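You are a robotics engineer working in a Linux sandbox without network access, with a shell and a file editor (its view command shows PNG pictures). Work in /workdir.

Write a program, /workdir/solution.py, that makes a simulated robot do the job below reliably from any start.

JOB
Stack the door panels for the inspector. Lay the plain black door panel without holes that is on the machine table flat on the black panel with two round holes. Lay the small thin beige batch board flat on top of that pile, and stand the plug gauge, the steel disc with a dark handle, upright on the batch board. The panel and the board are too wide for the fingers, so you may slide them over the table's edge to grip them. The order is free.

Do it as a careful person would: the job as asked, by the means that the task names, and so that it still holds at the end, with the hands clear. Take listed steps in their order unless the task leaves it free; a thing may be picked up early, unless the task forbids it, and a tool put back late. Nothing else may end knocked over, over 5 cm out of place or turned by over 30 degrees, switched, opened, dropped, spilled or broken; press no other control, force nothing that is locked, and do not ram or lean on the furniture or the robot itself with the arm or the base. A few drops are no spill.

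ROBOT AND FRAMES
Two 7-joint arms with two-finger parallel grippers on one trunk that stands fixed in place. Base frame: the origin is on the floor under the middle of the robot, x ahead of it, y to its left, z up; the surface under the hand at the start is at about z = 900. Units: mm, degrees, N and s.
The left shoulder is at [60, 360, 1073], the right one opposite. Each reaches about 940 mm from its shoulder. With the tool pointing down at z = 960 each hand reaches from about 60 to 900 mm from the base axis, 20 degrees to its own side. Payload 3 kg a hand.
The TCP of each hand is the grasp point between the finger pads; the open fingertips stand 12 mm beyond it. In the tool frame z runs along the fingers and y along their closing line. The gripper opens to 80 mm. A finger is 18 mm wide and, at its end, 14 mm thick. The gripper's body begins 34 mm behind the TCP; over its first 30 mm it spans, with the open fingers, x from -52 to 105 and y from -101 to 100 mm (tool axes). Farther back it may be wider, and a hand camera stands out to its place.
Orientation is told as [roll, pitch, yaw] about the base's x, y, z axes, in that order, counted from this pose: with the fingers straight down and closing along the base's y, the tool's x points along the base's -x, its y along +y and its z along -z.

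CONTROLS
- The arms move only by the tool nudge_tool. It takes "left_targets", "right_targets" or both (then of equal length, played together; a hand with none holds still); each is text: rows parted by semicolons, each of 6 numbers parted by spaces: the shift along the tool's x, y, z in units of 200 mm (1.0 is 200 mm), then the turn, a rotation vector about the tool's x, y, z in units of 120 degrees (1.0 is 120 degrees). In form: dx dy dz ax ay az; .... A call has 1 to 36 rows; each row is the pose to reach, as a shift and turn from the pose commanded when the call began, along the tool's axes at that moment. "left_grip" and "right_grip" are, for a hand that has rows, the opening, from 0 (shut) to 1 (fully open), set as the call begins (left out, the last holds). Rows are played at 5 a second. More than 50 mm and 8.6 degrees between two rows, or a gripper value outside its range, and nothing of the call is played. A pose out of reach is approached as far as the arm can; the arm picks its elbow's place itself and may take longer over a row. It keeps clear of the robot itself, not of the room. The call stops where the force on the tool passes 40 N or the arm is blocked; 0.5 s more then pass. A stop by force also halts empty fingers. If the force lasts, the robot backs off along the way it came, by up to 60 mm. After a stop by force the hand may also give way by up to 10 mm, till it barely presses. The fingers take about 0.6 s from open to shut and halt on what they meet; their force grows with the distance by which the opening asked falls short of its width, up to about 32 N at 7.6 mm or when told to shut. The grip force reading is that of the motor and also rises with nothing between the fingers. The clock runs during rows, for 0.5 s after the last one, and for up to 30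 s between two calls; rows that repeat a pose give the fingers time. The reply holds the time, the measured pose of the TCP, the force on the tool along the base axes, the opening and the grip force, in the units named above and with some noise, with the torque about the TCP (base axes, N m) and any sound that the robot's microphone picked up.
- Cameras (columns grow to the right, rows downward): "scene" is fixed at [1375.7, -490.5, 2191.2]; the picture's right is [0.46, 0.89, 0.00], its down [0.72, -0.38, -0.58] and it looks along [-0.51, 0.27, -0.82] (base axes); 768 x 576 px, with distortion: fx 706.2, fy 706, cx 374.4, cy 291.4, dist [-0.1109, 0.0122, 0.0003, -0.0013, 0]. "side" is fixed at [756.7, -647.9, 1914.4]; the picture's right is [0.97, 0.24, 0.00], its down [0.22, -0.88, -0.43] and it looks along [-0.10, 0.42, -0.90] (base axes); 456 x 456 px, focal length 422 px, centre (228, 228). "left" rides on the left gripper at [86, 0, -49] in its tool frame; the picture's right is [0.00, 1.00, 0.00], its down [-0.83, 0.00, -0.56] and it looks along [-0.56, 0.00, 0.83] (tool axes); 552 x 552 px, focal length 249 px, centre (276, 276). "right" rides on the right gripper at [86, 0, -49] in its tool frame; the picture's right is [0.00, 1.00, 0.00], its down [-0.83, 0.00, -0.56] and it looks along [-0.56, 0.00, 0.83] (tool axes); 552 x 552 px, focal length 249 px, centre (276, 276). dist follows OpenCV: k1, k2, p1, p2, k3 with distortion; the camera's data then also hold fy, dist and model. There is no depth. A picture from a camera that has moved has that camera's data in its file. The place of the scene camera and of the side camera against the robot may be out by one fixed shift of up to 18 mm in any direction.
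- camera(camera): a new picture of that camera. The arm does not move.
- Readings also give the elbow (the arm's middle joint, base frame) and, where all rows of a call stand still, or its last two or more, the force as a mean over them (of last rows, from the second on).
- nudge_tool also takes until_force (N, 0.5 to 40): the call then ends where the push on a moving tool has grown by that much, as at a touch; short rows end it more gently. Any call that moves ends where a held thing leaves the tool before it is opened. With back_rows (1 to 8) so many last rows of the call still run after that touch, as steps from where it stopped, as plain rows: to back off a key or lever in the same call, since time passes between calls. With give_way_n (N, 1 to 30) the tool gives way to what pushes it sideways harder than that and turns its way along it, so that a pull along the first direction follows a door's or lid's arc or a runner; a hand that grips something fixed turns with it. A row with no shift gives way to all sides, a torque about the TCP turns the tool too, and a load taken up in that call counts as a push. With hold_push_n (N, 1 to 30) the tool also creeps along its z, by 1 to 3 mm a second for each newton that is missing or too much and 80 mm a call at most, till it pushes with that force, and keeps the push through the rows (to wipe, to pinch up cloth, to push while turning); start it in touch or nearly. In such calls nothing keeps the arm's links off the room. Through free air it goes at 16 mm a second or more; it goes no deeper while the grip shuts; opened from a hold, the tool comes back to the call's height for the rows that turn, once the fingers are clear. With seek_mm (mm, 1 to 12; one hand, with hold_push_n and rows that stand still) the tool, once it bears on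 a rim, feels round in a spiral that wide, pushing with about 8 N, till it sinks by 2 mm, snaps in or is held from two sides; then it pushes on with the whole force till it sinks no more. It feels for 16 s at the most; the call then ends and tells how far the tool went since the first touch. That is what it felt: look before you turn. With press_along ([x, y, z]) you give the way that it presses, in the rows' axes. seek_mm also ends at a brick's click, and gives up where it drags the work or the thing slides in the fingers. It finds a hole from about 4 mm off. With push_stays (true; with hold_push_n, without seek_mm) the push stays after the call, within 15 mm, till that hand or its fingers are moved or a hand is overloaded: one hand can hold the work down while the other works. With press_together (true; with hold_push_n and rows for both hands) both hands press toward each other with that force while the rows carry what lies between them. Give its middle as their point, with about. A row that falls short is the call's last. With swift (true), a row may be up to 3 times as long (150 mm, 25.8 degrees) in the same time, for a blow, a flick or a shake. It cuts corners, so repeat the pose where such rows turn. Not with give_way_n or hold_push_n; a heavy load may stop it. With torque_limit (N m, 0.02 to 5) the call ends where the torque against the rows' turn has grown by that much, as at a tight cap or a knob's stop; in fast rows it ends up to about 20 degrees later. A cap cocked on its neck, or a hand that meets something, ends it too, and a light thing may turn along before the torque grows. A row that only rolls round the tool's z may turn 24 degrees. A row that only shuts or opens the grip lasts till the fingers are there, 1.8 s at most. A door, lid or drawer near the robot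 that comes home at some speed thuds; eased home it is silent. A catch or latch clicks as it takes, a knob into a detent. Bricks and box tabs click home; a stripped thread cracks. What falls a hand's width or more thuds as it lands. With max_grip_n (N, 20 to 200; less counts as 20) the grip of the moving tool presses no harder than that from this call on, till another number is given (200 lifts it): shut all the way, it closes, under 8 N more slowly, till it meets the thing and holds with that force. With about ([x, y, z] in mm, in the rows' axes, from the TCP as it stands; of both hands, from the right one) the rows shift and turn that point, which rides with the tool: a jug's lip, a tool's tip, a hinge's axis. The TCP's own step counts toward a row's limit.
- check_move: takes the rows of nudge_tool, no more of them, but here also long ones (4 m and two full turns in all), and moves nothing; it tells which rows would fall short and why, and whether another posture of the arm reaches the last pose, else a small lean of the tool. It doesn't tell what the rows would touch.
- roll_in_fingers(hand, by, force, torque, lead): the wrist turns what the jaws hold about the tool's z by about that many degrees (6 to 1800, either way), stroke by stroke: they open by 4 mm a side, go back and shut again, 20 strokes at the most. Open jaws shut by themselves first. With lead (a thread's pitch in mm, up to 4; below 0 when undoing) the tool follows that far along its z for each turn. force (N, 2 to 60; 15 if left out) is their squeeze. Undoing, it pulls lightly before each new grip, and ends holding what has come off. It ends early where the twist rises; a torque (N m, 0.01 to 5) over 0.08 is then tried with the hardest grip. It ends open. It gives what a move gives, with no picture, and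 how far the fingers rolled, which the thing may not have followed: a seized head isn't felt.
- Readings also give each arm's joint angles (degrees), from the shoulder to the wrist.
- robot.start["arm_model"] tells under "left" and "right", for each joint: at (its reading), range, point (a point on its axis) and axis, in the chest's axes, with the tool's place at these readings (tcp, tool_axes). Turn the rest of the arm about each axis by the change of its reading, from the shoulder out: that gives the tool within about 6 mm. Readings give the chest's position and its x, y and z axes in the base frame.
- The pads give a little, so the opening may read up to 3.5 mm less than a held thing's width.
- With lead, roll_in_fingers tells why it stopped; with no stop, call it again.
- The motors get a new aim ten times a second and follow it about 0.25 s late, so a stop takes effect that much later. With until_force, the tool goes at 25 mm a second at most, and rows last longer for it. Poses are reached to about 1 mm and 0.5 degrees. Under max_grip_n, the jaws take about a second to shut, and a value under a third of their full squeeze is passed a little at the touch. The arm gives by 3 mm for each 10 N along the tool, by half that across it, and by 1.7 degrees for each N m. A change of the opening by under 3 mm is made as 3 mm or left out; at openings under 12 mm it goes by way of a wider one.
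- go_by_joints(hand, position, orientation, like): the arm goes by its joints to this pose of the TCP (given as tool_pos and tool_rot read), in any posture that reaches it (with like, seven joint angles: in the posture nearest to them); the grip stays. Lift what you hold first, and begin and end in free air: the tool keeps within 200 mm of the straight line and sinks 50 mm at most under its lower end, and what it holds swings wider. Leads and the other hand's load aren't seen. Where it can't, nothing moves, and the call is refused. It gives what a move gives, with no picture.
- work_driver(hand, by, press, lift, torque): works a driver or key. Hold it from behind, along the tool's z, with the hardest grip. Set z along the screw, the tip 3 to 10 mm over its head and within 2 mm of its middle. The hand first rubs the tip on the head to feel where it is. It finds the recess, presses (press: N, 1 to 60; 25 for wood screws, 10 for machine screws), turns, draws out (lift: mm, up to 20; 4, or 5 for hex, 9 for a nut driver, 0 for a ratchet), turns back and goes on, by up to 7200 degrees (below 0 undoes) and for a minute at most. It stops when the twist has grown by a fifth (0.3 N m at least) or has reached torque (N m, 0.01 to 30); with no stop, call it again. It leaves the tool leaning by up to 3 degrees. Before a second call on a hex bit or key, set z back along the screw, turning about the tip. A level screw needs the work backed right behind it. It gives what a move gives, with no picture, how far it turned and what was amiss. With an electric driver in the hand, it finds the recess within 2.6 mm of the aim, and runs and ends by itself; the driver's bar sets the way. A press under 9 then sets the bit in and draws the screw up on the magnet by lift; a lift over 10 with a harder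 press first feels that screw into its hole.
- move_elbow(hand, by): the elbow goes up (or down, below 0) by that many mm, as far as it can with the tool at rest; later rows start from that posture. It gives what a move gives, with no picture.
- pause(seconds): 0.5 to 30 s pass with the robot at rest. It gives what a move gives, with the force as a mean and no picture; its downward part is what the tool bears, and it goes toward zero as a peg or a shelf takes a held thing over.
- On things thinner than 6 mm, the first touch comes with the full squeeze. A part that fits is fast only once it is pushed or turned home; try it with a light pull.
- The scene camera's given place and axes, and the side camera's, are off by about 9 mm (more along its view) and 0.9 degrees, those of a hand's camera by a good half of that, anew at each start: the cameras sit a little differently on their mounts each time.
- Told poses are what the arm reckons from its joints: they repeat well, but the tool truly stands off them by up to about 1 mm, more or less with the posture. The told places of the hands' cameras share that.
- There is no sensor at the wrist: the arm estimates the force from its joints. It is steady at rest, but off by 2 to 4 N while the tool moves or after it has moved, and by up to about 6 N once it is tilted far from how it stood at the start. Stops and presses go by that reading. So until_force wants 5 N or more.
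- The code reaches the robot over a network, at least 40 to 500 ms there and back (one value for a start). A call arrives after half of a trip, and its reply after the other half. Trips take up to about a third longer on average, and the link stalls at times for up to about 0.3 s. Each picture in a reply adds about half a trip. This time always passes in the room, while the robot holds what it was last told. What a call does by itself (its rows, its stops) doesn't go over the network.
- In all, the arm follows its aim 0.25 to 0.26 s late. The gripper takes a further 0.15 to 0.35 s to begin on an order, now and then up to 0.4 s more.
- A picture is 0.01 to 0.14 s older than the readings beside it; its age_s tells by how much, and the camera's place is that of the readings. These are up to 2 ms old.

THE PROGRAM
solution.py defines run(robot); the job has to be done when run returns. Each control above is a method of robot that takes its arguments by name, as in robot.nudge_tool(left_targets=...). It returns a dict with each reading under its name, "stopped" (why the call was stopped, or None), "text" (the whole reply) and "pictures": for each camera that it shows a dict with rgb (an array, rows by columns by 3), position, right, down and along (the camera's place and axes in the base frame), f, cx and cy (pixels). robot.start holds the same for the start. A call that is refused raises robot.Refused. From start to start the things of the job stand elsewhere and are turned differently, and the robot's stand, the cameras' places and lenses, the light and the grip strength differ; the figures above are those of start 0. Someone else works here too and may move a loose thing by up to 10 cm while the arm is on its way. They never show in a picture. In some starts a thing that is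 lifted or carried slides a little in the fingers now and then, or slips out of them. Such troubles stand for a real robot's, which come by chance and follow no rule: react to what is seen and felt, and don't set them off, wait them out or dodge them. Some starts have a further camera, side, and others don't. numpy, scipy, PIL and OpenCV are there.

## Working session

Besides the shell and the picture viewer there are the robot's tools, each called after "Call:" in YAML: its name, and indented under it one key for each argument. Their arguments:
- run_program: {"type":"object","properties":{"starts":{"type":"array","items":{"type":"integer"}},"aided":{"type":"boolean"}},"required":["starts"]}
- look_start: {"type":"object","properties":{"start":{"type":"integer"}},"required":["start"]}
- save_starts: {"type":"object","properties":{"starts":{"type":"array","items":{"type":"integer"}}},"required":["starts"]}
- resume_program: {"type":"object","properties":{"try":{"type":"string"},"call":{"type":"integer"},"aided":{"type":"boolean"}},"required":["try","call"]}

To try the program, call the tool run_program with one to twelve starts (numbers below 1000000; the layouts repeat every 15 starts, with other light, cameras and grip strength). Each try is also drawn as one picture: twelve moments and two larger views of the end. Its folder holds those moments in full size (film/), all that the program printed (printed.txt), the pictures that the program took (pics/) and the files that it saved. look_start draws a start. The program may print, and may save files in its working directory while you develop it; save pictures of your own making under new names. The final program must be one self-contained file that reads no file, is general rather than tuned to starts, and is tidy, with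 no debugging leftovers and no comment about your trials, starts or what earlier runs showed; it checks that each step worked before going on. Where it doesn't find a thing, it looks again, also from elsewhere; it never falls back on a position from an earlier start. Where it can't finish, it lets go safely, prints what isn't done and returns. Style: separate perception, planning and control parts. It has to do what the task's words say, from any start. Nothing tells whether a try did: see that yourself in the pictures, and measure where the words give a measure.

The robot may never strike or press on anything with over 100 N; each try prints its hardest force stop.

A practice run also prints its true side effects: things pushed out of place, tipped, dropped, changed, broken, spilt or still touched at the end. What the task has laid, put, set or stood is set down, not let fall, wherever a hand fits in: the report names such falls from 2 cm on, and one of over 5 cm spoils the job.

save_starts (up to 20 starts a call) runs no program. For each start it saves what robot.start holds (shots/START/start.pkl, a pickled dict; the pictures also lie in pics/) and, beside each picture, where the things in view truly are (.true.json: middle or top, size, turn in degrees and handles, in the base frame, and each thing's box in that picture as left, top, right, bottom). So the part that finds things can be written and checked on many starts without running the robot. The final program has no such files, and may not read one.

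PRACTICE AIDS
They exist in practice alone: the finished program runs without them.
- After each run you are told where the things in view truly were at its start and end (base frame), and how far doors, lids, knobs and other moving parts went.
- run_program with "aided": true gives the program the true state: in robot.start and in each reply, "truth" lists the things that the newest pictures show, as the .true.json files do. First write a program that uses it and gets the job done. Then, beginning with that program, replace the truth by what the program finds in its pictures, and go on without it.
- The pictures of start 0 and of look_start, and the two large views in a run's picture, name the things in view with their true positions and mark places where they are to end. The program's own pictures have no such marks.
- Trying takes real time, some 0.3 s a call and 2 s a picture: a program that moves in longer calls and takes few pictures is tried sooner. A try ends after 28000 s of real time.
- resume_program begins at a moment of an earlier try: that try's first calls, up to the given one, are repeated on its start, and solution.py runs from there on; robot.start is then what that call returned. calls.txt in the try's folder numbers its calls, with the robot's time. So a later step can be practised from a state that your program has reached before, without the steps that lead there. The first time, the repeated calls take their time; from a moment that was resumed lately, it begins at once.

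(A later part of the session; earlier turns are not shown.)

```bash
cd /workdir && cat parts/80_job.py
```

```text
# ======================================================================================
# The job
# ======================================================================================

TITLES = {"bored": "the bored panel", "plain": "the plain panel", "board": "the batch board", "gauge": "the plug gauge"}
MOST_MISFIT = {"plain": (14.0, 5.0), "board": (45.0, 90.0)}     # mm and degrees off the middle of the support


def is_level(thing):
    return thing.pose[2, 2] > 0.999


def is_stacked(layout, name):
    """Whether a thing lies flat or stands upright on what it belongs on."""
    thing, support = getattr(layout, name), getattr(layout, SUPPORTS[name])
    return (thing is not None and support is not None and is_level(thing)
            and abs(thing.middle[2] - thing.size[2] / 2 - support.top) < PANEL_RECESS + 1
            and support.covers(thing.middle, GAUGE_SIZE[0] / 2 if name == "gauge" else 0))


def is_askew(layout, name):
    """Whether a stacked flat thing is too far off the middle of its support, and still free to be slid."""
    thing, support = getattr(layout, name), getattr(layout, SUPPORTS[name])
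    misfit = np.linalg.norm((thing.middle - support.middle)[:2]), abs(wrap(thing.yaw - support.yaw, 180))
    return (np.any(np.greater(misfit, MOST_MISFIT[name]))
            and not any(upper.top > thing.top and upper.gap_to(thing) < 0 for upper in layout.above(name)))


class Job:
    """Looks at the table and does what is left to do, step by step."""

    MOST_STEPS = 70
    MOST_SQUARINGS = 4

    def __init__(self, body, sight):
        self.body, self.sight = body, sight
        self.random = np.random.default_rng(0)
        self.resting = {}               # hand: the posture in which it has been put out of the way
        self.searches = {name: Search() for name in SIZES}
        self.squarings = 0
        self.failures = 0               # of late
        self.cargo = None               # while a thing is carried: its planner and its transfer

    @property
    def layout(self):
        return self.sight.layout

    def run(self):
        pictures = self.body.robot.start["pictures"]
        for hand, arm in self.body.arms.items():
            self.sight.calibrate(hand, pictures[hand], arm.width)
        self.study(pictures)
        for step in itertools.islice(iter(self.next_step, None), self.MOST_STEPS):
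            self.attempt(step)
        for _ in range(3):
            if self.cargo:
                self.attempt(self.put_back)
            if not self.cargo and not self.is_retired():
                self.attempt(self.retire)
        self.report()

    def next_step(self):
        """What is to be done next; None if all is done, or nothing more can be."""
        layout = self.layout
        if self.cargo:
            return self.deliver if self.sight.is_seen(SUPPORTS[self.cargo[0].name]) and self.failures < 3 else self.put_back
        if any(arm.strength is None for arm in self.body.arms.values()):
            return self.prepare
        for name in SIZES:
            if not self.is_known(name):
                return None if self.searches[name].is_exhausted else partial(self.look_for, name)
        for name in FLAT_KINDS:
            if not is_stacked(layout, name):
                return partial(self.fetch if is_level(getattr(layout, name)) else self.pull_down, name)
            if is_askew(layout, name) and self.squarings < self.MOST_SQUARINGS:
                return partial(self.square, name)
        if not is_stacked(layout, "gauge"):
            return partial(self.fetch, "gauge")
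        return None if self.is_retired() else self.retire

    def attempt(self, step):
        print("STEP", getattr(step, "func", step).__name__, getattr(step, "args", ""), self.body.readings["time_s"])  # DEV
        try:
            step()
            self.failures *= 0.7
        except Setback as setback:
            self.failures += 1
            print(f"Setback: {setback}.")
            self.note_loss()
            self.glance()

    def note_loss(self):
        """If the carried thing is gone from the hand, opens that and expects the thing below it."""
        if self.cargo and not self.carrier.is_holding:
            name, middle = self.cargo[0].name, self.load().middle
            self.cargo, carrier = None, self.carrier
            if self.sight.held:
                self.expect(name, self.layout.resting_pose(name, middle * (1, 1, 0)))
            carrier.let_go(FULL_OPENING)

    def report(self):
        undone = [f"{TITLES[name]} is not seen on {TITLES[support]}" for name, support in SUPPORTS.items()
                  if not (is_stacked(self.layout, name) and self.is_known(name))]
        if not self.is_retired():
            undone.append("the hands are not clear")
        print(f"Not done: {'; '.join(undone)}." if undone else "Done: the pile is stacked and the hands are clear.")

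    # Getting about ---------------------------------------------------------------------

    def space(self, hand, other_posture=None):
        other = self.body.other(hand)
        return Space(hand, self.body.arms[hand].model, self.layout,
                     robot_balls(other.model, other.posture if other_posture is None else other_posture))

    def spaces(self):
        """The room of each arm while the other one rests."""
        return {hand: self.space(hand, self.resting[self.body.other(hand).hand]) for hand in HANDS}

    def is_resting(self, hand):
        return hand in self.resting and np.abs(self.body.arms[hand].posture - self.resting[hand]).max() <= 3

    def is_retired(self):
        return all(self.is_resting(hand) for hand in HANDS)

    def rest(self, hand):
        if not self.is_resting(hand):
            space = self.space(hand)
            self.go_to(space, rest_fits(space))
            self.resting[hand] = self.body.arms[hand].posture

    def retire(self):
        """Folds both arms away and looks at the free table."""
        for hand in self.random.permutation(HANDS).tolist() if self.failures else HANDS:
            self.rest(hand)
        self.glance()

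    def prepare(self):
        self.retire()
        for arm in self.body.arms.values():
            arm.try_grip()
        print("strength", [arm.strength for arm in self.body.arms.values()])  # DEV

    def go_to(self, space, fits):
        """Takes the arm to the beginning of one of the fits, and gives that."""
        arm = self.body.arms[space.hand]
        found = plan_approach(space, arm.posture, fits, self.random)
        if not found:
            raise Setback(f"no free way is found for the {arm.hand} arm")
        arm.travel(space, found[0])
        return found[1]

    def approach(self, fits):
        """Clears the other arm away and takes the hand to where one of its fits begins; gives that."""
        arm = self.body.arms[min(fits, key=lambda fit: fit.cost).hand]
        self.rest(self.body.other(arm.hand).hand)
        fit = self.go_to(self.space(arm.hand), [fit for fit in fits if fit.hand == arm.hand])
        if arm.opening != fit.course.opening:
            arm.set_opening(fit.course.opening)
        return fit

    def make_ready(self, space, fit):
        """Makes sure that the arm can go through the course from the posture that it has come into."""
        arm = self.body.arms[fit.hand]
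        if course_clearance(space, arm.posture, fit.course.steps) < min(fit.clearance, 12) - 5:
            arm.settle(fit.postures[0])
            if course_clearance(space, arm.posture, fit.course.steps) < -8:
                raise Setback(f"the {arm.hand} arm has not come into the planned posture")

    # Looking ---------------------------------------------------------------------------

    def study(self, pictures):
        fingers, balls = zip(*(hand_hiders(arm.model, arm.posture, arm.pose, arm.width) for arm in self.body.arms.values()))
        load = [self.load().grown(4)] if self.cargo else []
        self.sight.study(pictures, [*itertools.chain(*fingers), *load], np.concatenate(balls))

    def glance(self, *hands):
        """Studies new pictures from the fixed cameras and those of these hands."""
        pictures = {}
        for camera in self.body.robot.start["pictures"]:
            if camera in hands or camera not in HANDS:
                pictures |= self.body.call("camera", camera=camera)["pictures"]
        self.study(pictures)

    def expect(self, name, pose):
        self.sight.expect(name, pose)
        self.searches[name] = Search()

    def is_known(self, name):
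        """Whether a thing has been seen well, or as well as further looks are likely to show it."""
        return self.sight.is_sure(name) or (
            self.sight.is_seen(name) and self.searches[name].has_dwelt_on(getattr(self.layout, name)))

    def look_for(self, name):
        search = self.searches[name]
        target = search.next_target(self.layout, name)
        fits = [fit for space in self.spaces().values() for fit in look_fits(space, target, search.eyes)]
        if not fits:
            raise Setback(f"no place is found from which to look for {TITLES[name]}")
        hand = min(fits, key=lambda fit: fit.cost + self.whim()
                   + joint_distance(self.body.arms[fit.hand].posture, fit.postures[0]) / 60).hand
        self.approach([fit for fit in fits if fit.hand == hand])
        self.glance(hand)
        search.eyes.append(apply(self.body.arms[hand].pose, HAND_CAMERA[:3, 3]))
        if self.sight.is_sure(name):
            self.searches[name] = Search()

    def confirm(self, fit, name, planned):
        """Looks whether a thing is still about where it was planned for; gives the course shifted to match."""
        self.glance(fit.hand)
        thing, axis = getattr(self.layout, name), 2 if name == "gauge" else 0
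        if not self.sight.is_seen(name) or np.linalg.norm(thing.middle - planned.middle) > 8 or (
                abs(thing.pose[:3, axis] @ planned.pose[:3, axis]) < math.cos(math.radians(4))):
            raise Setback(f"{TITLES[name]} is not where it was taken to be")
        return fit.course.shifted((thing.middle - planned.middle) * (1, 1, 0))

    # Sliding ---------------------------------------------------------------------------

    def whim(self):
        """A random cost that makes the next try differ from those that have just failed."""
        return self.random.uniform(0, 40 * min(self.failures, 4))

    def slide(self, planner, goal):
        """Slides a flat thing to a place, or as far toward it as one stroke goes."""
        name, spaces, way = planner.name, self.spaces(), planner.way(goal)
        ways = ([] if way is None else [way]) + planner.sidesteps(goal)
        strokes = ([fit for space in spaces.values() for fit in planner.strokes(space, way)] for way in ways)
        fits = next(filter(None, strokes), None)
        if not fits:
            raise Setback(f"no way is found to slide {TITLES[name]}")
        whims = {manner: 2 * self.whim() for manner in (PINCH, PRESS, LEAN)}
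        fit = self.approach([replace(fit, course=replace(fit.course, cost=fit.course.cost + self.whim()
                                                         + whims[fit.course.manner])) for fit in fits])
        self.make_ready(self.space(fit.hand).without(name), fit)
        course = self.confirm(fit, name, planner.thing)
        print("  stroke", fit.hand, fit.course.manner.touches.__name__, len(fit.postures) - 2, "steps; goal", np.round(goal, 1), "cl", round(fit.clearance), "from thing", np.round(apply(inverse(planner.thing.pose), fit.course.legs["touch"][0][:3, 3])))  # DEV
        before = getattr(self.layout, name).pose
        self.expect(name, before)
        self.expect(name, slide_with(self.body.arms[fit.hand], course) @ before)

    def square(self, name):
        """Slides a stacked thing to the middle of its support."""
        self.squarings += 1
        goal = place_of(getattr(self.layout, SUPPORTS[name]).pose)
        self.slide(Slide(self.layout, name, SUPPORTS[name]), goal)

    def pull_down(self, name):
        """Slides a flat thing off the edge that it leans on."""
        pose = getattr(self.layout, name).pose
        self.slide(Slide(self.layout, name), place_of(pose) + 80 * unit(pose[:3, 2] * (1, 1, 0)))

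    # Carrying --------------------------------------------------------------------------

    @property
    def carrier(self):
        return self.body.arms[self.cargo[1].pick.hand]

    def loaded_space(self):
        planner, transfer = self.cargo
        return planner.in_spaces(self.spaces()).loaded(transfer.pick.hand, transfer.grip)

    def load(self):
        """A box round the carried thing."""
        middles, radii = np.split(self.loaded_space().load.balls, [3], axis=1)
        return Block.spanning(self.carrier.pose, *zip((middles - radii).min(0), (middles + radii).max(0)))

    def transfer_planner(self, name):
        if name == "gauge":
            return GaugeTransfer(self.spaces(), self.random, self.whim)
        strength = min(arm.strength for arm in self.body.arms.values())
        sag = float(np.clip(3.2 * (22.5 - strength), 3, 26)) if name == "plain" else 4.0
        return FlatTransfer(self.spaces(), name, sag, self.random, self.whim)

    def fetch(self, name):
        """Carries a thing to its support if a hand can take it where it lies, else slides it toward the table's edge."""
        planner = self.transfer_planner(name)
        transfer = None if name in FLAT_KINDS and self.whim() > 80 else planner.plan()
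        if transfer:
            return self.carry(planner, transfer)
        if name in FLAT_KINDS:
            slide = Slide(self.layout, name)
            transfer = planner.plan([(place, cost + self.whim()) for place, cost in planner.edge_places(slide)])
            if transfer:
                return self.slide(slide, transfer.pick.course.place)
        raise Setback(f"no way is found to move {TITLES[name]}")

    def carry(self, planner, transfer):
        name, pick, arm = planner.name, transfer.pick, self.body.arms[transfer.pick.hand]
        print("  transfer", arm.hand, {k: v for k, v in vars(transfer.grip).items() if k != "kind"}, round(transfer.pick.clearance), round(transfer.put.clearance), transfer.put.course.cost)  # DEV
        self.approach([pick])
        self.make_ready(self.space(arm.hand).without(name), pick)
        course = self.confirm(pick, name, planner.thing)
        self.expect(name, getattr(self.layout, name).pose)
        self.cargo = planner, transfer
        pick_up(arm, course, transfer.grip.thickness)
        self.expect(name, None)
        arm.travel(self.loaded_space(), transfer.way)
        self.put(planner, transfer.put)

    def deliver(self):
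        """Plans anew how to take the carried thing to its support."""
        earlier, transfer = self.cargo
        planner = earlier.in_spaces(self.spaces())
        self.put(planner, self.go_to(self.loaded_space(), planner.puts(transfer.pick.hand, transfer.grip)))

    def put(self, planner, fit):
        self.make_ready(self.space(fit.hand), fit)
        course = self.confirm(fit, SUPPORTS[planner.name], planner.support)
        (stand_down if planner.name == "gauge" else lay_down)(self.carrier, course)
        self.cargo = None
        self.expect(planner.name, course.outcome)

    def put_back(self):
        """Sets the carried thing down where it was taken up."""
        planner, transfer = self.cargo
        self.go_to(self.loaded_space(), [replace(transfer.pick, postures=transfer.pick.postures[::-1])])
        undo_pick(self.carrier, transfer.pick.course)
        self.cargo = None
        self.expect(planner.name, planner.thing.pose)


def run(robot):
    Job(Body(robot), Sight()).run()
```

```bash
cd /workdir && cat parts/70_control.py parts/72_handling.py
```

```text
# ======================================================================================
# Control: the arms
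# ======================================================================================

class Setback(Exception):
    """A step has not worked; the job goes on from a new look at the table."""


class Body:
    """The robot's controls and its latest readings."""

    def __init__(self, robot):
        self.robot, self.readings = robot, dict(robot.start)
        chest = frame(robot.start["chest position"], np.array(robot.start["chest axes"], float).T)
        self.arms = {hand: Arm(self, hand, ArmModel(robot.start["arm_model"][hand], chest)) for hand in HANDS}

    def call(self, control, **arguments):
        try:
            reply = getattr(self.robot, control)(**arguments)
        except self.robot.Refused as refusal:
            raise Setback(f"the robot has refused a call ({refusal})") from refusal
        self.readings.update(reply)
        return reply

    def other(self, hand):
        return self.arms[HANDS[1 - HANDS.index(hand)]]


class Arm:
    """One arm, moved through tool poses of the base frame."""

    ROWS_PER_CALL = 36
    STRAY = 10.0            # degrees by which a joint may leave a planned way

    def __init__(self, body, hand, model):
        self.body, self.hand, self.model = body, hand, model
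        self.aim = self.pose            # the commanded pose
        self.opening = self.width       # the commanded opening
        self.strength = None            # the grip force that it reads when shut on nothing
        self.least_width = None         # while it holds something: under this width the thing is gone

    def _reading(self, name):
        return self.body.readings[f"{self.hand}_{name}"]

    @property
    def pose(self):
        turn = Rotation.from_euler("xyz", self._reading("tool_rot"), degrees=True)
        return frame(self._reading("tool_pos"), turn.as_matrix() @ TOOL_DOWN)

    @property
    def posture(self):
        return np.array(self._reading("joint angles"), float)

    @property
    def width(self):
        return self._reading("width")

    @property
    def grip_force(self):
        return self._reading("gripper_force")

    @property
    def is_holding(self):
        return self.least_width is not None

    def _check_hold(self):
        if self.is_holding and self.width < self.least_width:
            self.least_width = None
            raise Setback("the held thing has slipped out of the fingers")

    def play(self, poses, **options):
        """Plays poses as rows; tells whether all of them were reached."""
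        while len(poses):
            relative = inverse(self.aim) @ poses[:self.ROWS_PER_CALL]
            turns = Rotation.from_matrix(relative[:, :3, :3]).as_rotvec(degrees=True)
            count = max(1, leading(np.linalg.norm(turns, axis=1) < 100))
            rows = np.column_stack([relative[:count, :3, 3] / 200, turns[:count] / 120])
            reply = self.body.call("nudge_tool", **options, **{
                f"{self.hand}_targets": "; ".join(" ".join(f"{number:.5f}" for number in row) for row in rows),
                f"{self.hand}_grip": min(1.0, self.opening / FULL_OPENING)})
            cut_short = bool(reply["stopped"]) or any("out of reach" in key for key in reply)
            self.aim = self.pose if cut_short else poses[count - 1]
            self._check_hold()
            if cut_short:
                return False
            poses = poses[count:]
        return True

    def try_move(self, poses, step=25.0, turn=5.0, **options):
        return self.play(interpolate(self.aim, poses, step, turn), **options)

    def move(self, poses, step=25.0, turn=5.0, **options):
        if not self.try_move(poses, step, turn, **options):
            raise Setback(f"the {self.hand} hand was held up on its way")

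    def persist(self, poses, step, turn, unless=lambda: False):
        """Goes through the poses; where a jolt stops the hand, it goes on gently from there."""
        steps = interpolate(self.aim, poses, step, turn)
        for _ in range(4):
            if self.play(steps) or unless():
                return
            nearest = nearest_pose(steps, self.aim)
            steps = np.concatenate([interpolate(self.aim, steps[nearest:nearest + 1], 1.0, turn), steps[nearest + 1:]])
        raise Setback(f"the {self.hand} hand is held up again and again")

    def set_opening(self, opening, rows=4):
        """Opens or shuts the fingers and gives them time for it."""
        self.opening = opening
        self.play(np.array([self.aim] * rows))

    def try_grip(self):
        self.set_opening(0.0, rows=6)
        self.strength = max(self.grip_force, 5.0)
        self.set_opening(FULL_OPENING)

    def take_hold(self, thickness):
        """Shuts the fingers; tells whether they hold something of about that thickness."""
        self.set_opening(0.0, rows=7)
        if thickness - 4.5 <= self.width <= thickness + 6:
            self.least_width = self.width / 2
        return self.is_holding

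    def let_go(self, *openings):
        self.least_width = None
        for opening in openings:
            self.set_opening(opening, rows=3)

    def travel(self, space, way):
        """Follows a planned way: by rows where the arm keeps to it by itself, else by its joints."""
        pace = 1.0 if space.load is None else 0.6
        way = self._paced(space, way, pace)
        while len(way):
            tools = self.model.tools(way)
            needed = np.minimum(np.minimum.accumulate(space.clearance(way)), min(15, space.clearance(self.posture[None])[0])) - 6
            path, clearance = space.follow(self.posture[None], tools[None, :self.ROWS_PER_CALL])
            free = clearance[0] >= needed[:self.ROWS_PER_CALL]
            count = leading(free & (np.abs(path[0] - way[:self.ROWS_PER_CALL]).max(1) < self.STRAY))
            if count < min(4, len(way)):
                hopped = self._hop_along(space, way, needed, 25 * pace)
                if hopped:
                    way = way[hopped:]
                    continue
                count = leading(free[:4])
            if not count:
                raise Setback(f"the {self.hand} arm does not follow its way")
            self.move(tools[:count], 45, 7.5)
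            way = way[count:]

    def _paced(self, space, way, pace):
        """The way cut into the steps of one row each; they are shorter where it is narrow."""
        way = np.concatenate([[self.posture], way[1:] if len(way) > 1 else way])
        tools = self.model.tools(way)
        gaps = np.array([pose_gap(a, b) for a, b in itertools.pairwise(tools)]) / (38, 6)
        rows = np.maximum(gaps.max(1), np.abs(np.diff(way, axis=0)).max(1) / 6)
        rows /= np.minimum(pace, np.clip(space.clearance(way[1:]) / AMPLE, 0.4, 1))
        marks = np.concatenate([[0], np.cumsum(rows + 1e-6)])
        wanted = np.linspace(0, marks[-1], math.ceil(marks[-1]) + 1)[1:]
        return np.column_stack([np.interp(wanted, marks, joint) for joint in way.T])

    def _hop_along(self, space, way, needed, longest):
        """Goes by the joints as far along the way as a free straight line leads; gives how far."""
        for count in range(max(1, leading(np.abs(way - self.posture).max(1) <= longest)), 0, -1):
            line = np.linspace(self.posture, way[count - 1], 8)
            level = np.abs(space.levelled(line) - line).max() < 4
            if count == 1 or level and space.clearance(line).min() >= needed[count - 1] + 3:
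                return count if self.hop(way[count - 1]) else 0
        return 0

    def settle(self, posture):
        """Takes up a nearby posture closely: where the elbow falls short of it, the arm is sent as far beyond."""
        if self.hop(posture) and 1.5 < np.abs(posture - self.posture).max() < 10:
            self.hop(posture, beyond=posture - self.posture)

    def hop(self, posture, beyond=0.0):
        """Goes to a nearby posture by the joints; tells whether the robot agreed to that."""
        tool = self.model.tool(posture)
        turn = Rotation.from_matrix(tool[:3, :3] @ TOOL_DOWN).as_euler("xyz", degrees=True)
        try:
            reply = self.body.call("go_by_joints", hand=self.hand, position=tool[:3, 3].tolist(),
                                   orientation=turn.tolist(), like=(posture + beyond).tolist())
        except Setback:
            return False
        self.aim = self.pose if reply["stopped"] else tool
        self._check_hold()
        if reply["stopped"]:
            raise Setback(f"the {self.hand} arm was held up on its way")
        return True
# ======================================================================================
# Control: handling the things
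# ======================================================================================

@contextmanager
def retreating(arm, poses):
    """Takes the open hand out of harm's way through these poses if what is done inside fails."""
    try:
        yield
    except Setback:
        if not arm.is_holding:
            arm.set_opening(FULL_OPENING)
            arm.try_move(poses() if callable(poses) else poses, step=10, turn=3)
        raise


def feel_top(arm, touch, sink):
    """Sends the hand so far below the top of a thing; gives how far over the touch pose that top is."""
    arm.move([shifted(touch, 5 * UP)], step=5, until_force=10)
    for depth in (sink, sink + 2, sink + 4):
        arm.persist([shifted(touch, -depth * UP)], 0.8, 1)
        if arm.pose[2, 3] - arm.aim[2, 3] > max(1.2, sink - 2):
            return arm.pose[2, 3] - touch[2, 3]
    raise Setback("the fingers find nothing to press on")


def pinch_frame(arm, touch):
    """Takes a panel's frame between the fingers; gives how far over the touch pose the hand is then."""
    level = feel_top(arm, touch, 2.5) + 1.1
    if level > PANEL_RECESS + 0.3:
        raise Setback("the finger has not come down into the panel's field")
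    for opening in (FULL_OPENING, FRAME_WIDTH + 10, FRAME_WIDTH - np.clip(150 / arm.strength, 5, 9)):
        arm.opening = opening
        arm.persist([shifted(touch, level * UP)] * (1 if opening == FULL_OPENING else 5), 1, 1)
    if abs(arm.width - FRAME_WIDTH) > 2.5:
        raise Setback("the fingers have not got hold of the panel's frame")
    return level


def slide_with(arm, course):
    """Puts the hand on a flat thing, slides it and takes the hand off again; gives how the hand has moved."""
    touch, manner = course.legs["touch"][0], course.manner

    def has_lost_it():
        return manner is PINCH and abs(arm.width - FRAME_WIDTH) > 2.5

    with retreating(arm, lambda: [shifted(arm.pose, HOVER * UP)]):
        level = pinch_frame(arm, touch) if manner is PINCH else feel_top(arm, touch, manner.sink) - manner.sink
        start = arm.aim
        way = interpolate(start, [shifted(pose, level * UP) for pose in course.legs["slide"]], 10, 2.2)
        for part in np.array_split(way, math.ceil(len(way) / 12)):
            arm.persist(part, 11, 2.5, unless=has_lost_it)
            if has_lost_it():
                break
        print("  slid", round(level + manner.sink, 1), np.round(arm.pose[:3, 3] - arm.aim[:3, 3], 1), arm.width, arm._reading("force"))  # DEV
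        end = way[nearest_pose(way, arm.aim)]
        if manner is PINCH:
            arm.opening = FRAME_WIDTH + 14
            arm.persist([arm.aim] * 4, 1, 1)
        arm.persist([shifted(end, (manner.sink + 4) * UP)], 4, 2)
    arm.opening = FULL_OPENING
    arm.move([shifted(end, (HOVER - level) * UP)], step=12)
    return end @ inverse(start)


def pick_up(arm, course, thickness):
    """Reaches in, shuts the fingers on the thing and lifts it."""
    legs = course.legs
    with retreating(arm, legs["ready"]):
        arm.move(legs["reach"], step=5, until_force=12)
        if not arm.take_hold(thickness):
            raise Setback("the fingers have not got hold of the thing")
    print("held", arm.width, arm.grip_force, arm._reading("force"))  # DEV
    with retreating(arm, lambda: [shifted(backed_off(arm.pose, 50), 20 * UP)]):
        lifted = arm.try_move(legs.get("tilt", []) + legs["lift"], step=12, turn=3)
    print("lifted", arm.width, arm.grip_force, arm._reading("force"))  # DEV
    if not lifted:
        undo_pick(arm, course)
        raise Setback("the thing has not come up freely")


def undo_pick(arm, course):
    """Goes back through the course that has picked a thing up, and lets go of it where it lay."""
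    legs = course.legs
    steps = interpolate(legs["reach"][0], legs["reach"] + legs.get("tilt", []) + legs["lift"], 6, 2.5)
    arm.try_move(steps[nearest_pose(steps, arm.aim)::-1], step=7, turn=3)
    arm.let_go(arm.width + 8, FULL_OPENING)
    arm.move(legs["ready"], step=8)


def lay_down(arm, course):
    """Lands a flat thing on its far edge, eases the near edge down and draws the finger out."""
    legs = course.legs
    arm.move(legs["land"][:1], step=6)
    print("landed", arm.width, arm._reading("force"))  # DEV
    arm.move(legs["land"][1:], step=10, turn=2.5)
    print("lowered", arm.width, arm._reading("force"))  # DEV
    arm.let_go(*np.linspace(arm.width, FULL_OPENING, 5)[1:])
    outward = (legs["draw"][0] - legs["ease"][-1])[:3, 3]
    with retreating(arm, lambda: [shifted(arm.pose, 2 * outward + 4 * UP), shifted(arm.pose, 2 * outward + 45 * UP)]):
        arm.move(legs["ease"], step=6, turn=2.5)
        print("eased", arm._reading("force"))  # DEV
        arm.move(legs["draw"], step=3)
    arm.move(legs["leave"], step=12)


def stand_down(arm, course):
    """Lowers the gauge till it stands, opens the fingers and draws back."""
    land = course.legs["land"][0]
    if arm.try_move([shifted(land, 14 * UP)], step=5, until_force=8):
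        arm.try_move([shifted(land, -5 * UP)], step=1.5, until_force=6)
    print("stood", np.round(arm.pose[:3, 3] - land[:3, 3], 1), arm.width, arm._reading("force"))  # DEV
    arm.let_go(arm.width + 8, FULL_OPENING)
    arm.move([shifted(pose, (arm.aim[2, 3] - land[2, 3]) * UP) for pose in course.legs["leave"]], step=10)
```

```bash
cd /workdir && cat parts/46_sight.py parts/45_belief.py parts/56_looks.py
```

```text
# ======================================================================================
# Perception: keeping track of the machine and the things
# ======================================================================================

DEBUG = 0  # DEV
HIDING_PARTS = ("near bit", "far bit", "near head", "far head", "head carriers", "carrier arms", "control box", "gantry")
WORK_AREA = ((-10, 630), (-1300, 600))          # in the machine frame: where a thing is searched for


def hand_hiders(model, posture, tool, opening):
    """The boxes and the balls that hide what lies behind an arm and its hand."""
    fingers = [Block.spanning(tool, (-20, 13), sorted((side * (opening / 2 - 3), side * 105)), (-60, 15))
               for side in (1, -1)]
    return fingers, np.concatenate([robot_balls(model, posture), moved_balls(tool, HAND_BALLS)]) + (0, 0, 0, 10)


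def machine_places():
    """All the ways that the machine may stand before the robot."""
    yaws, distances, shifts = np.meshgrid(np.arange(-90, 91, 2.5), np.arange(225, 700, 25), np.arange(-400, 1100, 25))
    origins = turn_about(UP, yaws.ravel())[:, :2, :2] @ np.column_stack([distances.ravel(), shifts.ravel()])[..., None]
    return np.column_stack([origins[..., 0], yaws.ravel()])


@dataclass(frozen=True)
class Guess:
    """A pose in which something may be, and what each picture shows there."""
    pose: np.ndarray
    sightings: list

    @property
    def evidence(self):
        return sum(max(sighting.evidence, sighting.evidence / 4) for sighting in self.sightings)

    @property
    def good(self):
        return sorted((sighting for sighting in self.sightings if sighting.is_good), key=lambda one: -one.evidence)

    @property
    def whole(self):
        return [sighting for sighting in self.good if sighting.is_whole]


class Finder:
    """Finds the machine or one of the things in the pictures of one glance."""

    def __init__(self, name, layout, views, depths):
        """depths tell for each view what robot and machine hide."""
        self.name, self.layout, self.views, self.bare_depths = name, layout, views, depths
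        upper = [thing.grown(3) for thing in (layout.things().values() if name == "machine" else layout.above(name))]
        self.depths = [np.where(np.isfinite(view.box_depths(upper)), 0, depth) for view, depth in zip(views, depths)]

    def matchers(self, pose):
        shape = SHAPES[self.name] if is_upright(pose) else LYING_GAUGE
        return [Matcher(view, shape, rest_of(pose), depths) for view, depths in zip(self.views, self.depths)]

    def check(self, pose, reach=50.0):
        """What the pictures show at a pose, or clearly enough within reach of it."""
        sightings = []
        for matcher in self.matchers(pose):
            close = matcher.near(place_of(pose), 10.0)
            wide = matcher.near(place_of(pose), reach) if close.quality < 0.95 and close.extent and reach > 10 else close
            sightings.append(wide if wide.is_whole and wide.evidence > 1.1 * close.evidence + 5 else close)
        guess = Guess(pose, sightings)
        return Guess(pose, [replace(one, quality=0.0) for one in sightings]) if self._is_other_panel(guess) else guess

    def _is_other_panel(self, guess):
        """Whether what is taken for the plain panel fits the bored one better."""
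        bored = self.layout.bored
        if self.name != "plain" or bored is None or not bored.covers(guess.pose[:3, 3]):
            return False
        other = Finder("bored", self.layout.without("plain"), self.views, self.bare_depths)
        return other.check(bored.pose, 10.0).evidence > max(0.0, guess.evidence)

    def machine_guess(self):
        matchers, places = self.matchers(frame(TABLE_HEIGHT * UP)), machine_places()
        evidence = sum(matcher.evidence(places, 20.0, every=3) for matcher in matchers)
        return max((Guess(place_frames(place[None], TABLE_HEIGHT)[0], [matcher.near(place, 50.0) for matcher in matchers])
                    for place in distinct(places, evidence, (70, 70, 6), 16)), key=lambda guess: guess.evidence)

    def thing_guesses(self, numbers, around, radius, raised, lying=False):
        """The most likely poses within a radius, by the views with these numbers; if raised, on other things too."""
        stride = (LYING_GAUGE if lying else SHAPES[self.name]).stride
        grid = np.array(np.meshgrid(*(np.arange(*span, stride) for span in WORK_AREA), [0])).reshape(3, -1).T
        middles = apply(self.layout.machine, grid)
        middles = middles[np.linalg.norm((middles - around)[:, :2], axis=1) < radius]
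        middles = middles[Obstacles.of(Layout(self.layout.machine), ("table",)).distance(middles + 5 * UP) > 0]
        floors = np.round((self.layout.floor_under(self.name, middles) - TABLE_HEIGHT) / 6) * 6
        on_table = Layout(self.layout.machine).resting_pose(self.name, np.zeros(3), lying)
        found = []
        for floor in np.unique(floors if raised else 0):
            rest = shifted(on_table, floor * UP)
            for matcher in np.array(self.matchers(rest))[numbers]:
                found += [(matcher.sighting(place), rest)
                          for place in matcher.likely_places(middles[floors == floor])]
        found = sorted((pair for pair in found if pair[0].quality > 0.6 and pair[0].share > 0.4),
                       key=lambda pair: -pair[0].evidence)
        return [self.check(moved_to(rest, sighting.place)) for sighting, rest in found[:4]]

    def other_rests(self, guess):
        """The guess tried on the bare table, and as the things under it would carry it."""
        place = guess.good[0].place if guess.good else place_of(guess.pose)
        poses = [guess.pose]
        for layout in (self.layout, Layout(self.layout.machine)):
            pose = layout.resting_pose(self.name, place, not is_upright(guess.pose))
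            if all(np.any(np.greater(pose_gap(rest_of(pose), rest_of(other)), (3.0, 1.5))) for other in poses):
                poses.append(pose)
        return [self.check(pose) for pose in poses[1:]]


class Sight:
    """Keeps the layout up to date from the pictures that it is given."""

    NEAR = 550.0                # a hand's camera this near shows a thing well
    FARTHEST_MOVE = 140.0       # of a thing that the robot has not touched

    def __init__(self):
        self.belief = Belief()
        self.rests = {}         # height and tilt of all that has a place
        self.held = None
        self.handled = {}       # thing: the number of glances since the robot last moved it
        self.has_machine = False

    @property
    def layout(self):
        poses = {name: moved_to(rest, self.belief[name]) for name, rest in self.rests.items()}
        doubt = max(0.0, 4 * self.belief.spread("machine")[:2].max() - 12) if "machine" in poses else 0.0
        return Layout(poses.get("machine"), doubt=doubt,
                      **{name: Block(poses[name], size) for name, size in SIZES.items() if name in poses})

    def is_sure(self, name):
        """Whether a thing has been seen from close by since it was last moved, or cannot be seen any better."""
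        if name not in self.rests or self.layout.is_covered(name):
            return name in self.rests
        close = sum(self._is_close(sighting) and sighting.is_whole for sighting in self.belief.sightings_of(name))
        return close >= (1 if is_upright(self.rests[name]) else 2) and self.belief.spread(name)[:2].max() < 5

    def _is_close(self, sighting):
        return sighting.camera in HANDS and sighting.distance < self.NEAR

    def is_seen(self, name):
        """Whether a thing has been seen at all since it was last moved."""
        return name in self.rests and bool(self.belief.sightings_of(name))

    def expect(self, name, pose):
        """Takes note that a thing has been moved to about that pose; None if it is in a hand."""
        self.held = name if pose is None else None
        self.handled[name] = 0
        self.rests.pop(name, None)
        if pose is not None:
            self._begin(name, pose)

    def _begin(self, name, pose):
        self.belief.begin(name, place_of(pose))
        self.rests[name] = rest_of(pose)

    def calibrate(self, hand, picture, opening):
        """Learns from a picture of the fingers how a hand's camera sits."""
        shift = hand_camera_shift(View(hand, picture, np.zeros(6)), opening)
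        if shift is not None:
            self.belief.begin(hand, [*shift, 0, 0, 0], Belief.MEASURED_MOUNT)

    def study(self, pictures, blocks, balls):
        """Takes in the pictures of one glance; the boxes and balls are those of the robot and its load.

        The things come before the machine: where several cameras show them, they tell how these sit.
        """
        self.handled = {name: glances + 1 for name, glances in self.handled.items()}
        views = [View(camera, picture, self.belief.mount(camera)) for camera, picture in pictures.items()
                 if picture["position"][2] > TABLE_HEIGHT + 50]
        robot = [np.minimum(view.box_depths(blocks), view.ball_depths(balls)) for view in views]
        if "machine" not in self.rests:
            self._begin("machine", self._finder("machine", views, robot).machine_guess().pose)
        parts = [self.layout.part(name).grown(0.85 * MACHINE_PARTS[name][3]) for name in HIDING_PARTS]
        depths = [np.minimum(depth, view.box_depths(parts)) for view, depth in zip(views, robot)]
        for name in sorted(SIZES, key=self.layout.is_covered):
            if name != self.held:
                follow = self._follow_covered if self.layout.is_covered(name) else self._follow
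                follow(self._finder(name, views, depths))
        self._follow_machine(self._finder("machine", views, robot))

    def _finder(self, name, views, depths):
        for view in views:
            view.error = self.belief.mount(view.camera)
        return Finder(name, self.layout, views, depths)

    def _follow_machine(self, finder):
        """Searches for the machine until two glances have shown it in the same place."""
        guess = finder.check(self.layout.machine, 10.0 + self.layout.doubt) if self.is_seen("machine") else None
        if not self.has_machine:
            best = finder.machine_guess()
            self.has_machine = guess is not None and best.evidence < 1.1 * max(guess.evidence, 0.0) + 50
            if not self.has_machine:
                print("   machine", np.round(place_of(best.pose)), round(best.evidence), guess and round(guess.evidence))  # DEV
                guess = best
                self._begin("machine", best.pose)
        # a fixed camera shows so much of the machine that some of it is always hidden or off
        self.belief.add("machine", [replace(one, calibrates=False) for one in guess.sightings
                                    if one.extent > 150 and one.quality > (0.72 if one.camera in HANDS else 0.45)])

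    def _follow_covered(self, finder):
        """Little shows of a covered thing, so it keeps its place unless another fits far better."""
        pose = getattr(finder.layout, finder.name).pose
        poses = [moved_to(pose, matcher.near(place_of(pose), self.FARTHEST_MOVE).place) for matcher in finder.matchers(pose)]
        others = [finder.check(other, 10.0) for other in poses if np.any(np.greater(pose_gap(pose, other), (20, 8)))]
        best = max(others, key=lambda guess: guess.evidence, default=None)
        print("   covered", best and round(best.evidence), round(finder.check(pose, 10.0).evidence)) if DEBUG else 0  # DEV
        if best and best.good and best.evidence > 1.3 * max(0.0, finder.check(pose, 10.0).evidence) + 60:
            self._begin(finder.name, best.pose)
            self.belief.add(finder.name, best.good)

    def _follow(self, finder):
        name, thing, sure = finder.name, getattr(finder.layout, finder.name), self.is_sure(finder.name)
        known = thing and finder.check(thing.pose)
        best = self._search(finder, known, sure)
        if best and best.good:
            if DEBUG and sure and (best is not known or self.belief.surprise(name, best.whole or best.good) > 4.5):  # DEV
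                print("   moved", name, best is known, [(one.camera, np.round(one.place - self.belief[name], 1).tolist(), round(float(one.quality), 2), round(float(one.share), 2), round(self.belief.surprise(name, [one]), 1)) for one in best.good])  # DEV
            if best is not known or sure and self.belief.surprise(name, best.whole or best.good) > 4.5:
                self._begin(name, moved_to(best.pose, (best.whole or best.good)[0].place))
            self.belief.add(name, best.good)
        elif sure and self._is_missed(name, known):
            self._begin(name, thing.pose)

    def _search(self, finder, known, sure):
        """The best guess at a thing: the known one, unless it is in doubt and another is clearly better."""
        name, best = finder.name, known

        def consider(guesses):
            least = 1.05 * max(0.0, best.evidence) + 12 if best else 0.0
            return max((guess for guess in guesses if guess.whole and guess.evidence > least),
                       key=lambda guess: guess.evidence, default=best)

        if sure:
            numbers = [number for number, one in enumerate(known.sightings) if one.share > 0.4 and not one.is_good]
        else:
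            numbers = list(range(len(finder.views)))
        around = known.pose[:3, 3] if known else 0.0
        radius = self.FARTHEST_MOVE * (1 if sure else 1 + self.handled.get(name, np.inf))
        for lying in (False, True)[:1 + (name == "gauge" and (sure or name in self.handled))]:
            numbers = [number for number in numbers if not lying or finder.views[number].camera in HANDS]
            if numbers and not (best and any(map(self._is_close, best.whole))):
                best = consider(finder.thing_guesses(numbers, around, radius, name in self.handled, lying))
        return consider(finder.other_rests(best)) if best and not (sure and best is known) else best

    def _is_missed(self, name, guess):
        """Whether a camera that ought to show a thing at its place clearly does not."""
        witnesses = {sighting.camera for sighting in self.belief.sightings_of(name)} - set(HANDS)
        return any(one.share > 0.4 and one.quality < 0.3 and (self._is_close(one) or one.camera in witnesses)
                   for one in guess.sightings)
# ======================================================================================
# Perception: putting the sightings together
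# ======================================================================================

class Belief:
    """The errors of the cameras' mounts and the places of machine and things that fit all sightings best.

    Each time that a thing has been moved, its new place is a new unknown.
    """

    FIXED_MOUNT = (10, 10, 13, 0.7, 0.7, 0.7)       # spreads, in mm and degrees
    HAND_MOUNT = (3.5, 3.5, 6.5, 0.35, 0.35, 0.35)
    MEASURED_MOUNT = (0.9, 0.9, 1.2, 0.35, 0.35, 0.35)
    NEW_PLACE = (60, 60, 20)
    SIGHTING = (1.0, 1.0, 0.25)                     # of the error that the edges of one sighting share

    def __init__(self):
        self.guess, self.spreads = np.zeros(0), np.zeros(0)
        self.mean, self.covariance = np.zeros(0), np.zeros((0, 0))
        self.parts = {}                 # camera or thing: which of the unknowns are now its own
        self.sightings = {}             # key: the unknowns of the place, the sighting

    def __getitem__(self, name):
        return self.mean[self.parts[name]]

    def begin(self, name, guess, spreads=NEW_PLACE):
        self.parts[name] = len(self.guess) + np.arange(len(guess))
        self.guess, self.spreads = np.append(self.guess, guess), np.append(self.spreads, spreads)
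        self.mean = np.append(self.mean, guess)
        self.covariance = linalg.block_diag(self.covariance, np.diag(np.square(spreads)))

    def mount(self, camera):
        if camera not in self.parts:
            self.begin(camera, np.zeros(6), self.HAND_MOUNT if camera in HANDS else self.FIXED_MOUNT)
        return self[camera]

    def spread(self, name):
        return np.sqrt(np.diag(self.covariance)[self.parts[name]])

    def sightings_of(self, name):
        return [sighting for part, sighting in self.sightings.values() if part is self.parts[name]]

    def _equations(self, parts_and_sightings):
        """How sightings depend on the unknowns and by how much they are off, in standard deviations."""
        slopes, offs = np.zeros((len(parts_and_sightings), 3, len(self.mean))), []
        for slope, (part, sighting) in zip(slopes, parts_and_sightings):
            mount, covariance = self.parts[sighting.camera], sighting.covariance + np.diag(np.square(self.SIGHTING))
            if not sighting.calibrates:
                covariance += sighting.sensitivity @ self.covariance[np.ix_(mount, mount)] @ sighting.sensitivity.T
            scale = np.linalg.inv(np.linalg.cholesky(covariance))
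            slope[:, part], slope[:, mount] = scale, sighting.calibrates * scale @ sighting.sensitivity
            off = sighting.place - self.mean[part] - sighting.sensitivity @ (self.mean[mount] - sighting.error)
            offs.append(scale @ (off[0], off[1], wrap(off[2])))
        return slopes.reshape(-1, len(self.mean)), np.concatenate(offs)

    def surprise(self, name, sightings):
        """By how many standard deviations sightings show a thing away from its place."""
        slopes, offs = self._equations([(self.parts[name], sighting) for sighting in sightings])
        staying = slopes @ self.covariance @ slopes.T + np.eye(len(offs))
        freedom = 100 * slopes[:, self.parts[name]]
        return math.sqrt(abs(offs @ (np.linalg.solve(staying, offs) - np.linalg.solve(staying + freedom @ freedom.T, offs))))

    def add(self, name, sightings):
        """Takes sightings in; those that do not agree with the rest count for little."""
        if not sightings:
            return
        part = self.parts[name]
        for sighting in sightings:
            key = len(self.sightings) if sighting.camera in HANDS else (sighting.camera, part[0])
            if key not in self.sightings or sighting.evidence > 0.8 * self.sightings[key][1].evidence:
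                self.sightings[key] = part, sighting
        slopes, offs = self._equations(list(self.sightings.values()))
        weights, start = np.ones(len(offs)), self.mean
        for _ in range(6):
            self.covariance = np.linalg.inv((slopes.T * weights) @ slopes + np.diag(self.spreads ** -2.0))
            change = self.covariance @ (slopes.T @ (weights * offs) + (self.guess - start) / self.spreads ** 2)
            left = (offs - slopes @ change).reshape(-1, 3)
            weights = np.repeat(1 / (1 + dot(left, left) / 9), 3)
        self.mean = start + change
# ======================================================================================
# Planning: where to look from
# ======================================================================================

SIGHT_LINE = np.array([-0.293, 0.0, 0.956])     # in the tool frame: the middle of what the fingers leave free
PATCHES = [((depth, depth + 320), (along, along + 380), (0, 20))        # of the table, in the machine frame
           for depth in (0, 280) for along in range(-1300, 300, 380)]


class Search:
    """The looks that have been spent on a thing since it was last known, and where to look next."""

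    def __init__(self):
        self.targets, self.eyes = [], []
        self.patches = list(PATCHES)

    @property
    def is_exhausted(self):
        return not self.patches

    def has_dwelt_on(self, thing):
        return sum(np.linalg.norm(target.middle - thing.middle) < 60 for target in self.targets) >= 3

    def next_target(self, layout, name):
        """The thing where it is thought to be; when that has not helped, the patches of the table from near to far."""
        thing = getattr(layout, name)
        if thing is not None and not self.has_dwelt_on(thing):
            self.targets.append(thing)
            return thing
        near = np.array([450, 0, TABLE_HEIGHT]) if thing is None else thing.middle
        self.patches.sort(key=lambda patch: np.linalg.norm(Block.spanning(layout.machine, *patch).middle - near))
        return Block.spanning(layout.machine, *self.patches.pop(0))


def look_fits(space, target, shun):
    """Fits that show a box to the hand's camera, from places well away from the shunned ones."""
    points = np.concatenate([target.outline(), [target.outline().mean(0)]])
    middle, distance, courses = points.mean(0), 190 + max(target.size) / 2.5, []
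    for heading, (pitch, roll), farther in itertools.product(
            range(0, 360, 30), ((90, 0), (75, 0), (60, 0), (73, 180), (55, 180), (40, 180), (25, 180)), (0, -70, 70)):
        axes = tool_axes(heading, pitch, roll)
        sight = axes @ SIGHT_LINE
        eye = middle - (distance + farther) * sight
        cost = math.degrees(math.acos(-sight[2])) / 1.5 + abs(farther) / 7
        cost += sum(max(0.0, 0.8 * distance - np.linalg.norm(eye - place)) for place in shun)
        rays = points + np.linspace(0.1, 1, 24)[:, None, None] * (eye - points)
        cost += 150 * (space.room.distance(rays) < 0).any(0).mean()
        courses.append(Course({"look": [frame(eye - axes @ HAND_CAMERA[:3, 3], axes)]}, cost))
    gaps = space.hand_clearance(np.array([course.steps[0] for course in courses]))
    return fit_courses(space, [course for course, gap in zip(courses, gaps) if gap >= AMPLE + 10], most=4)
```

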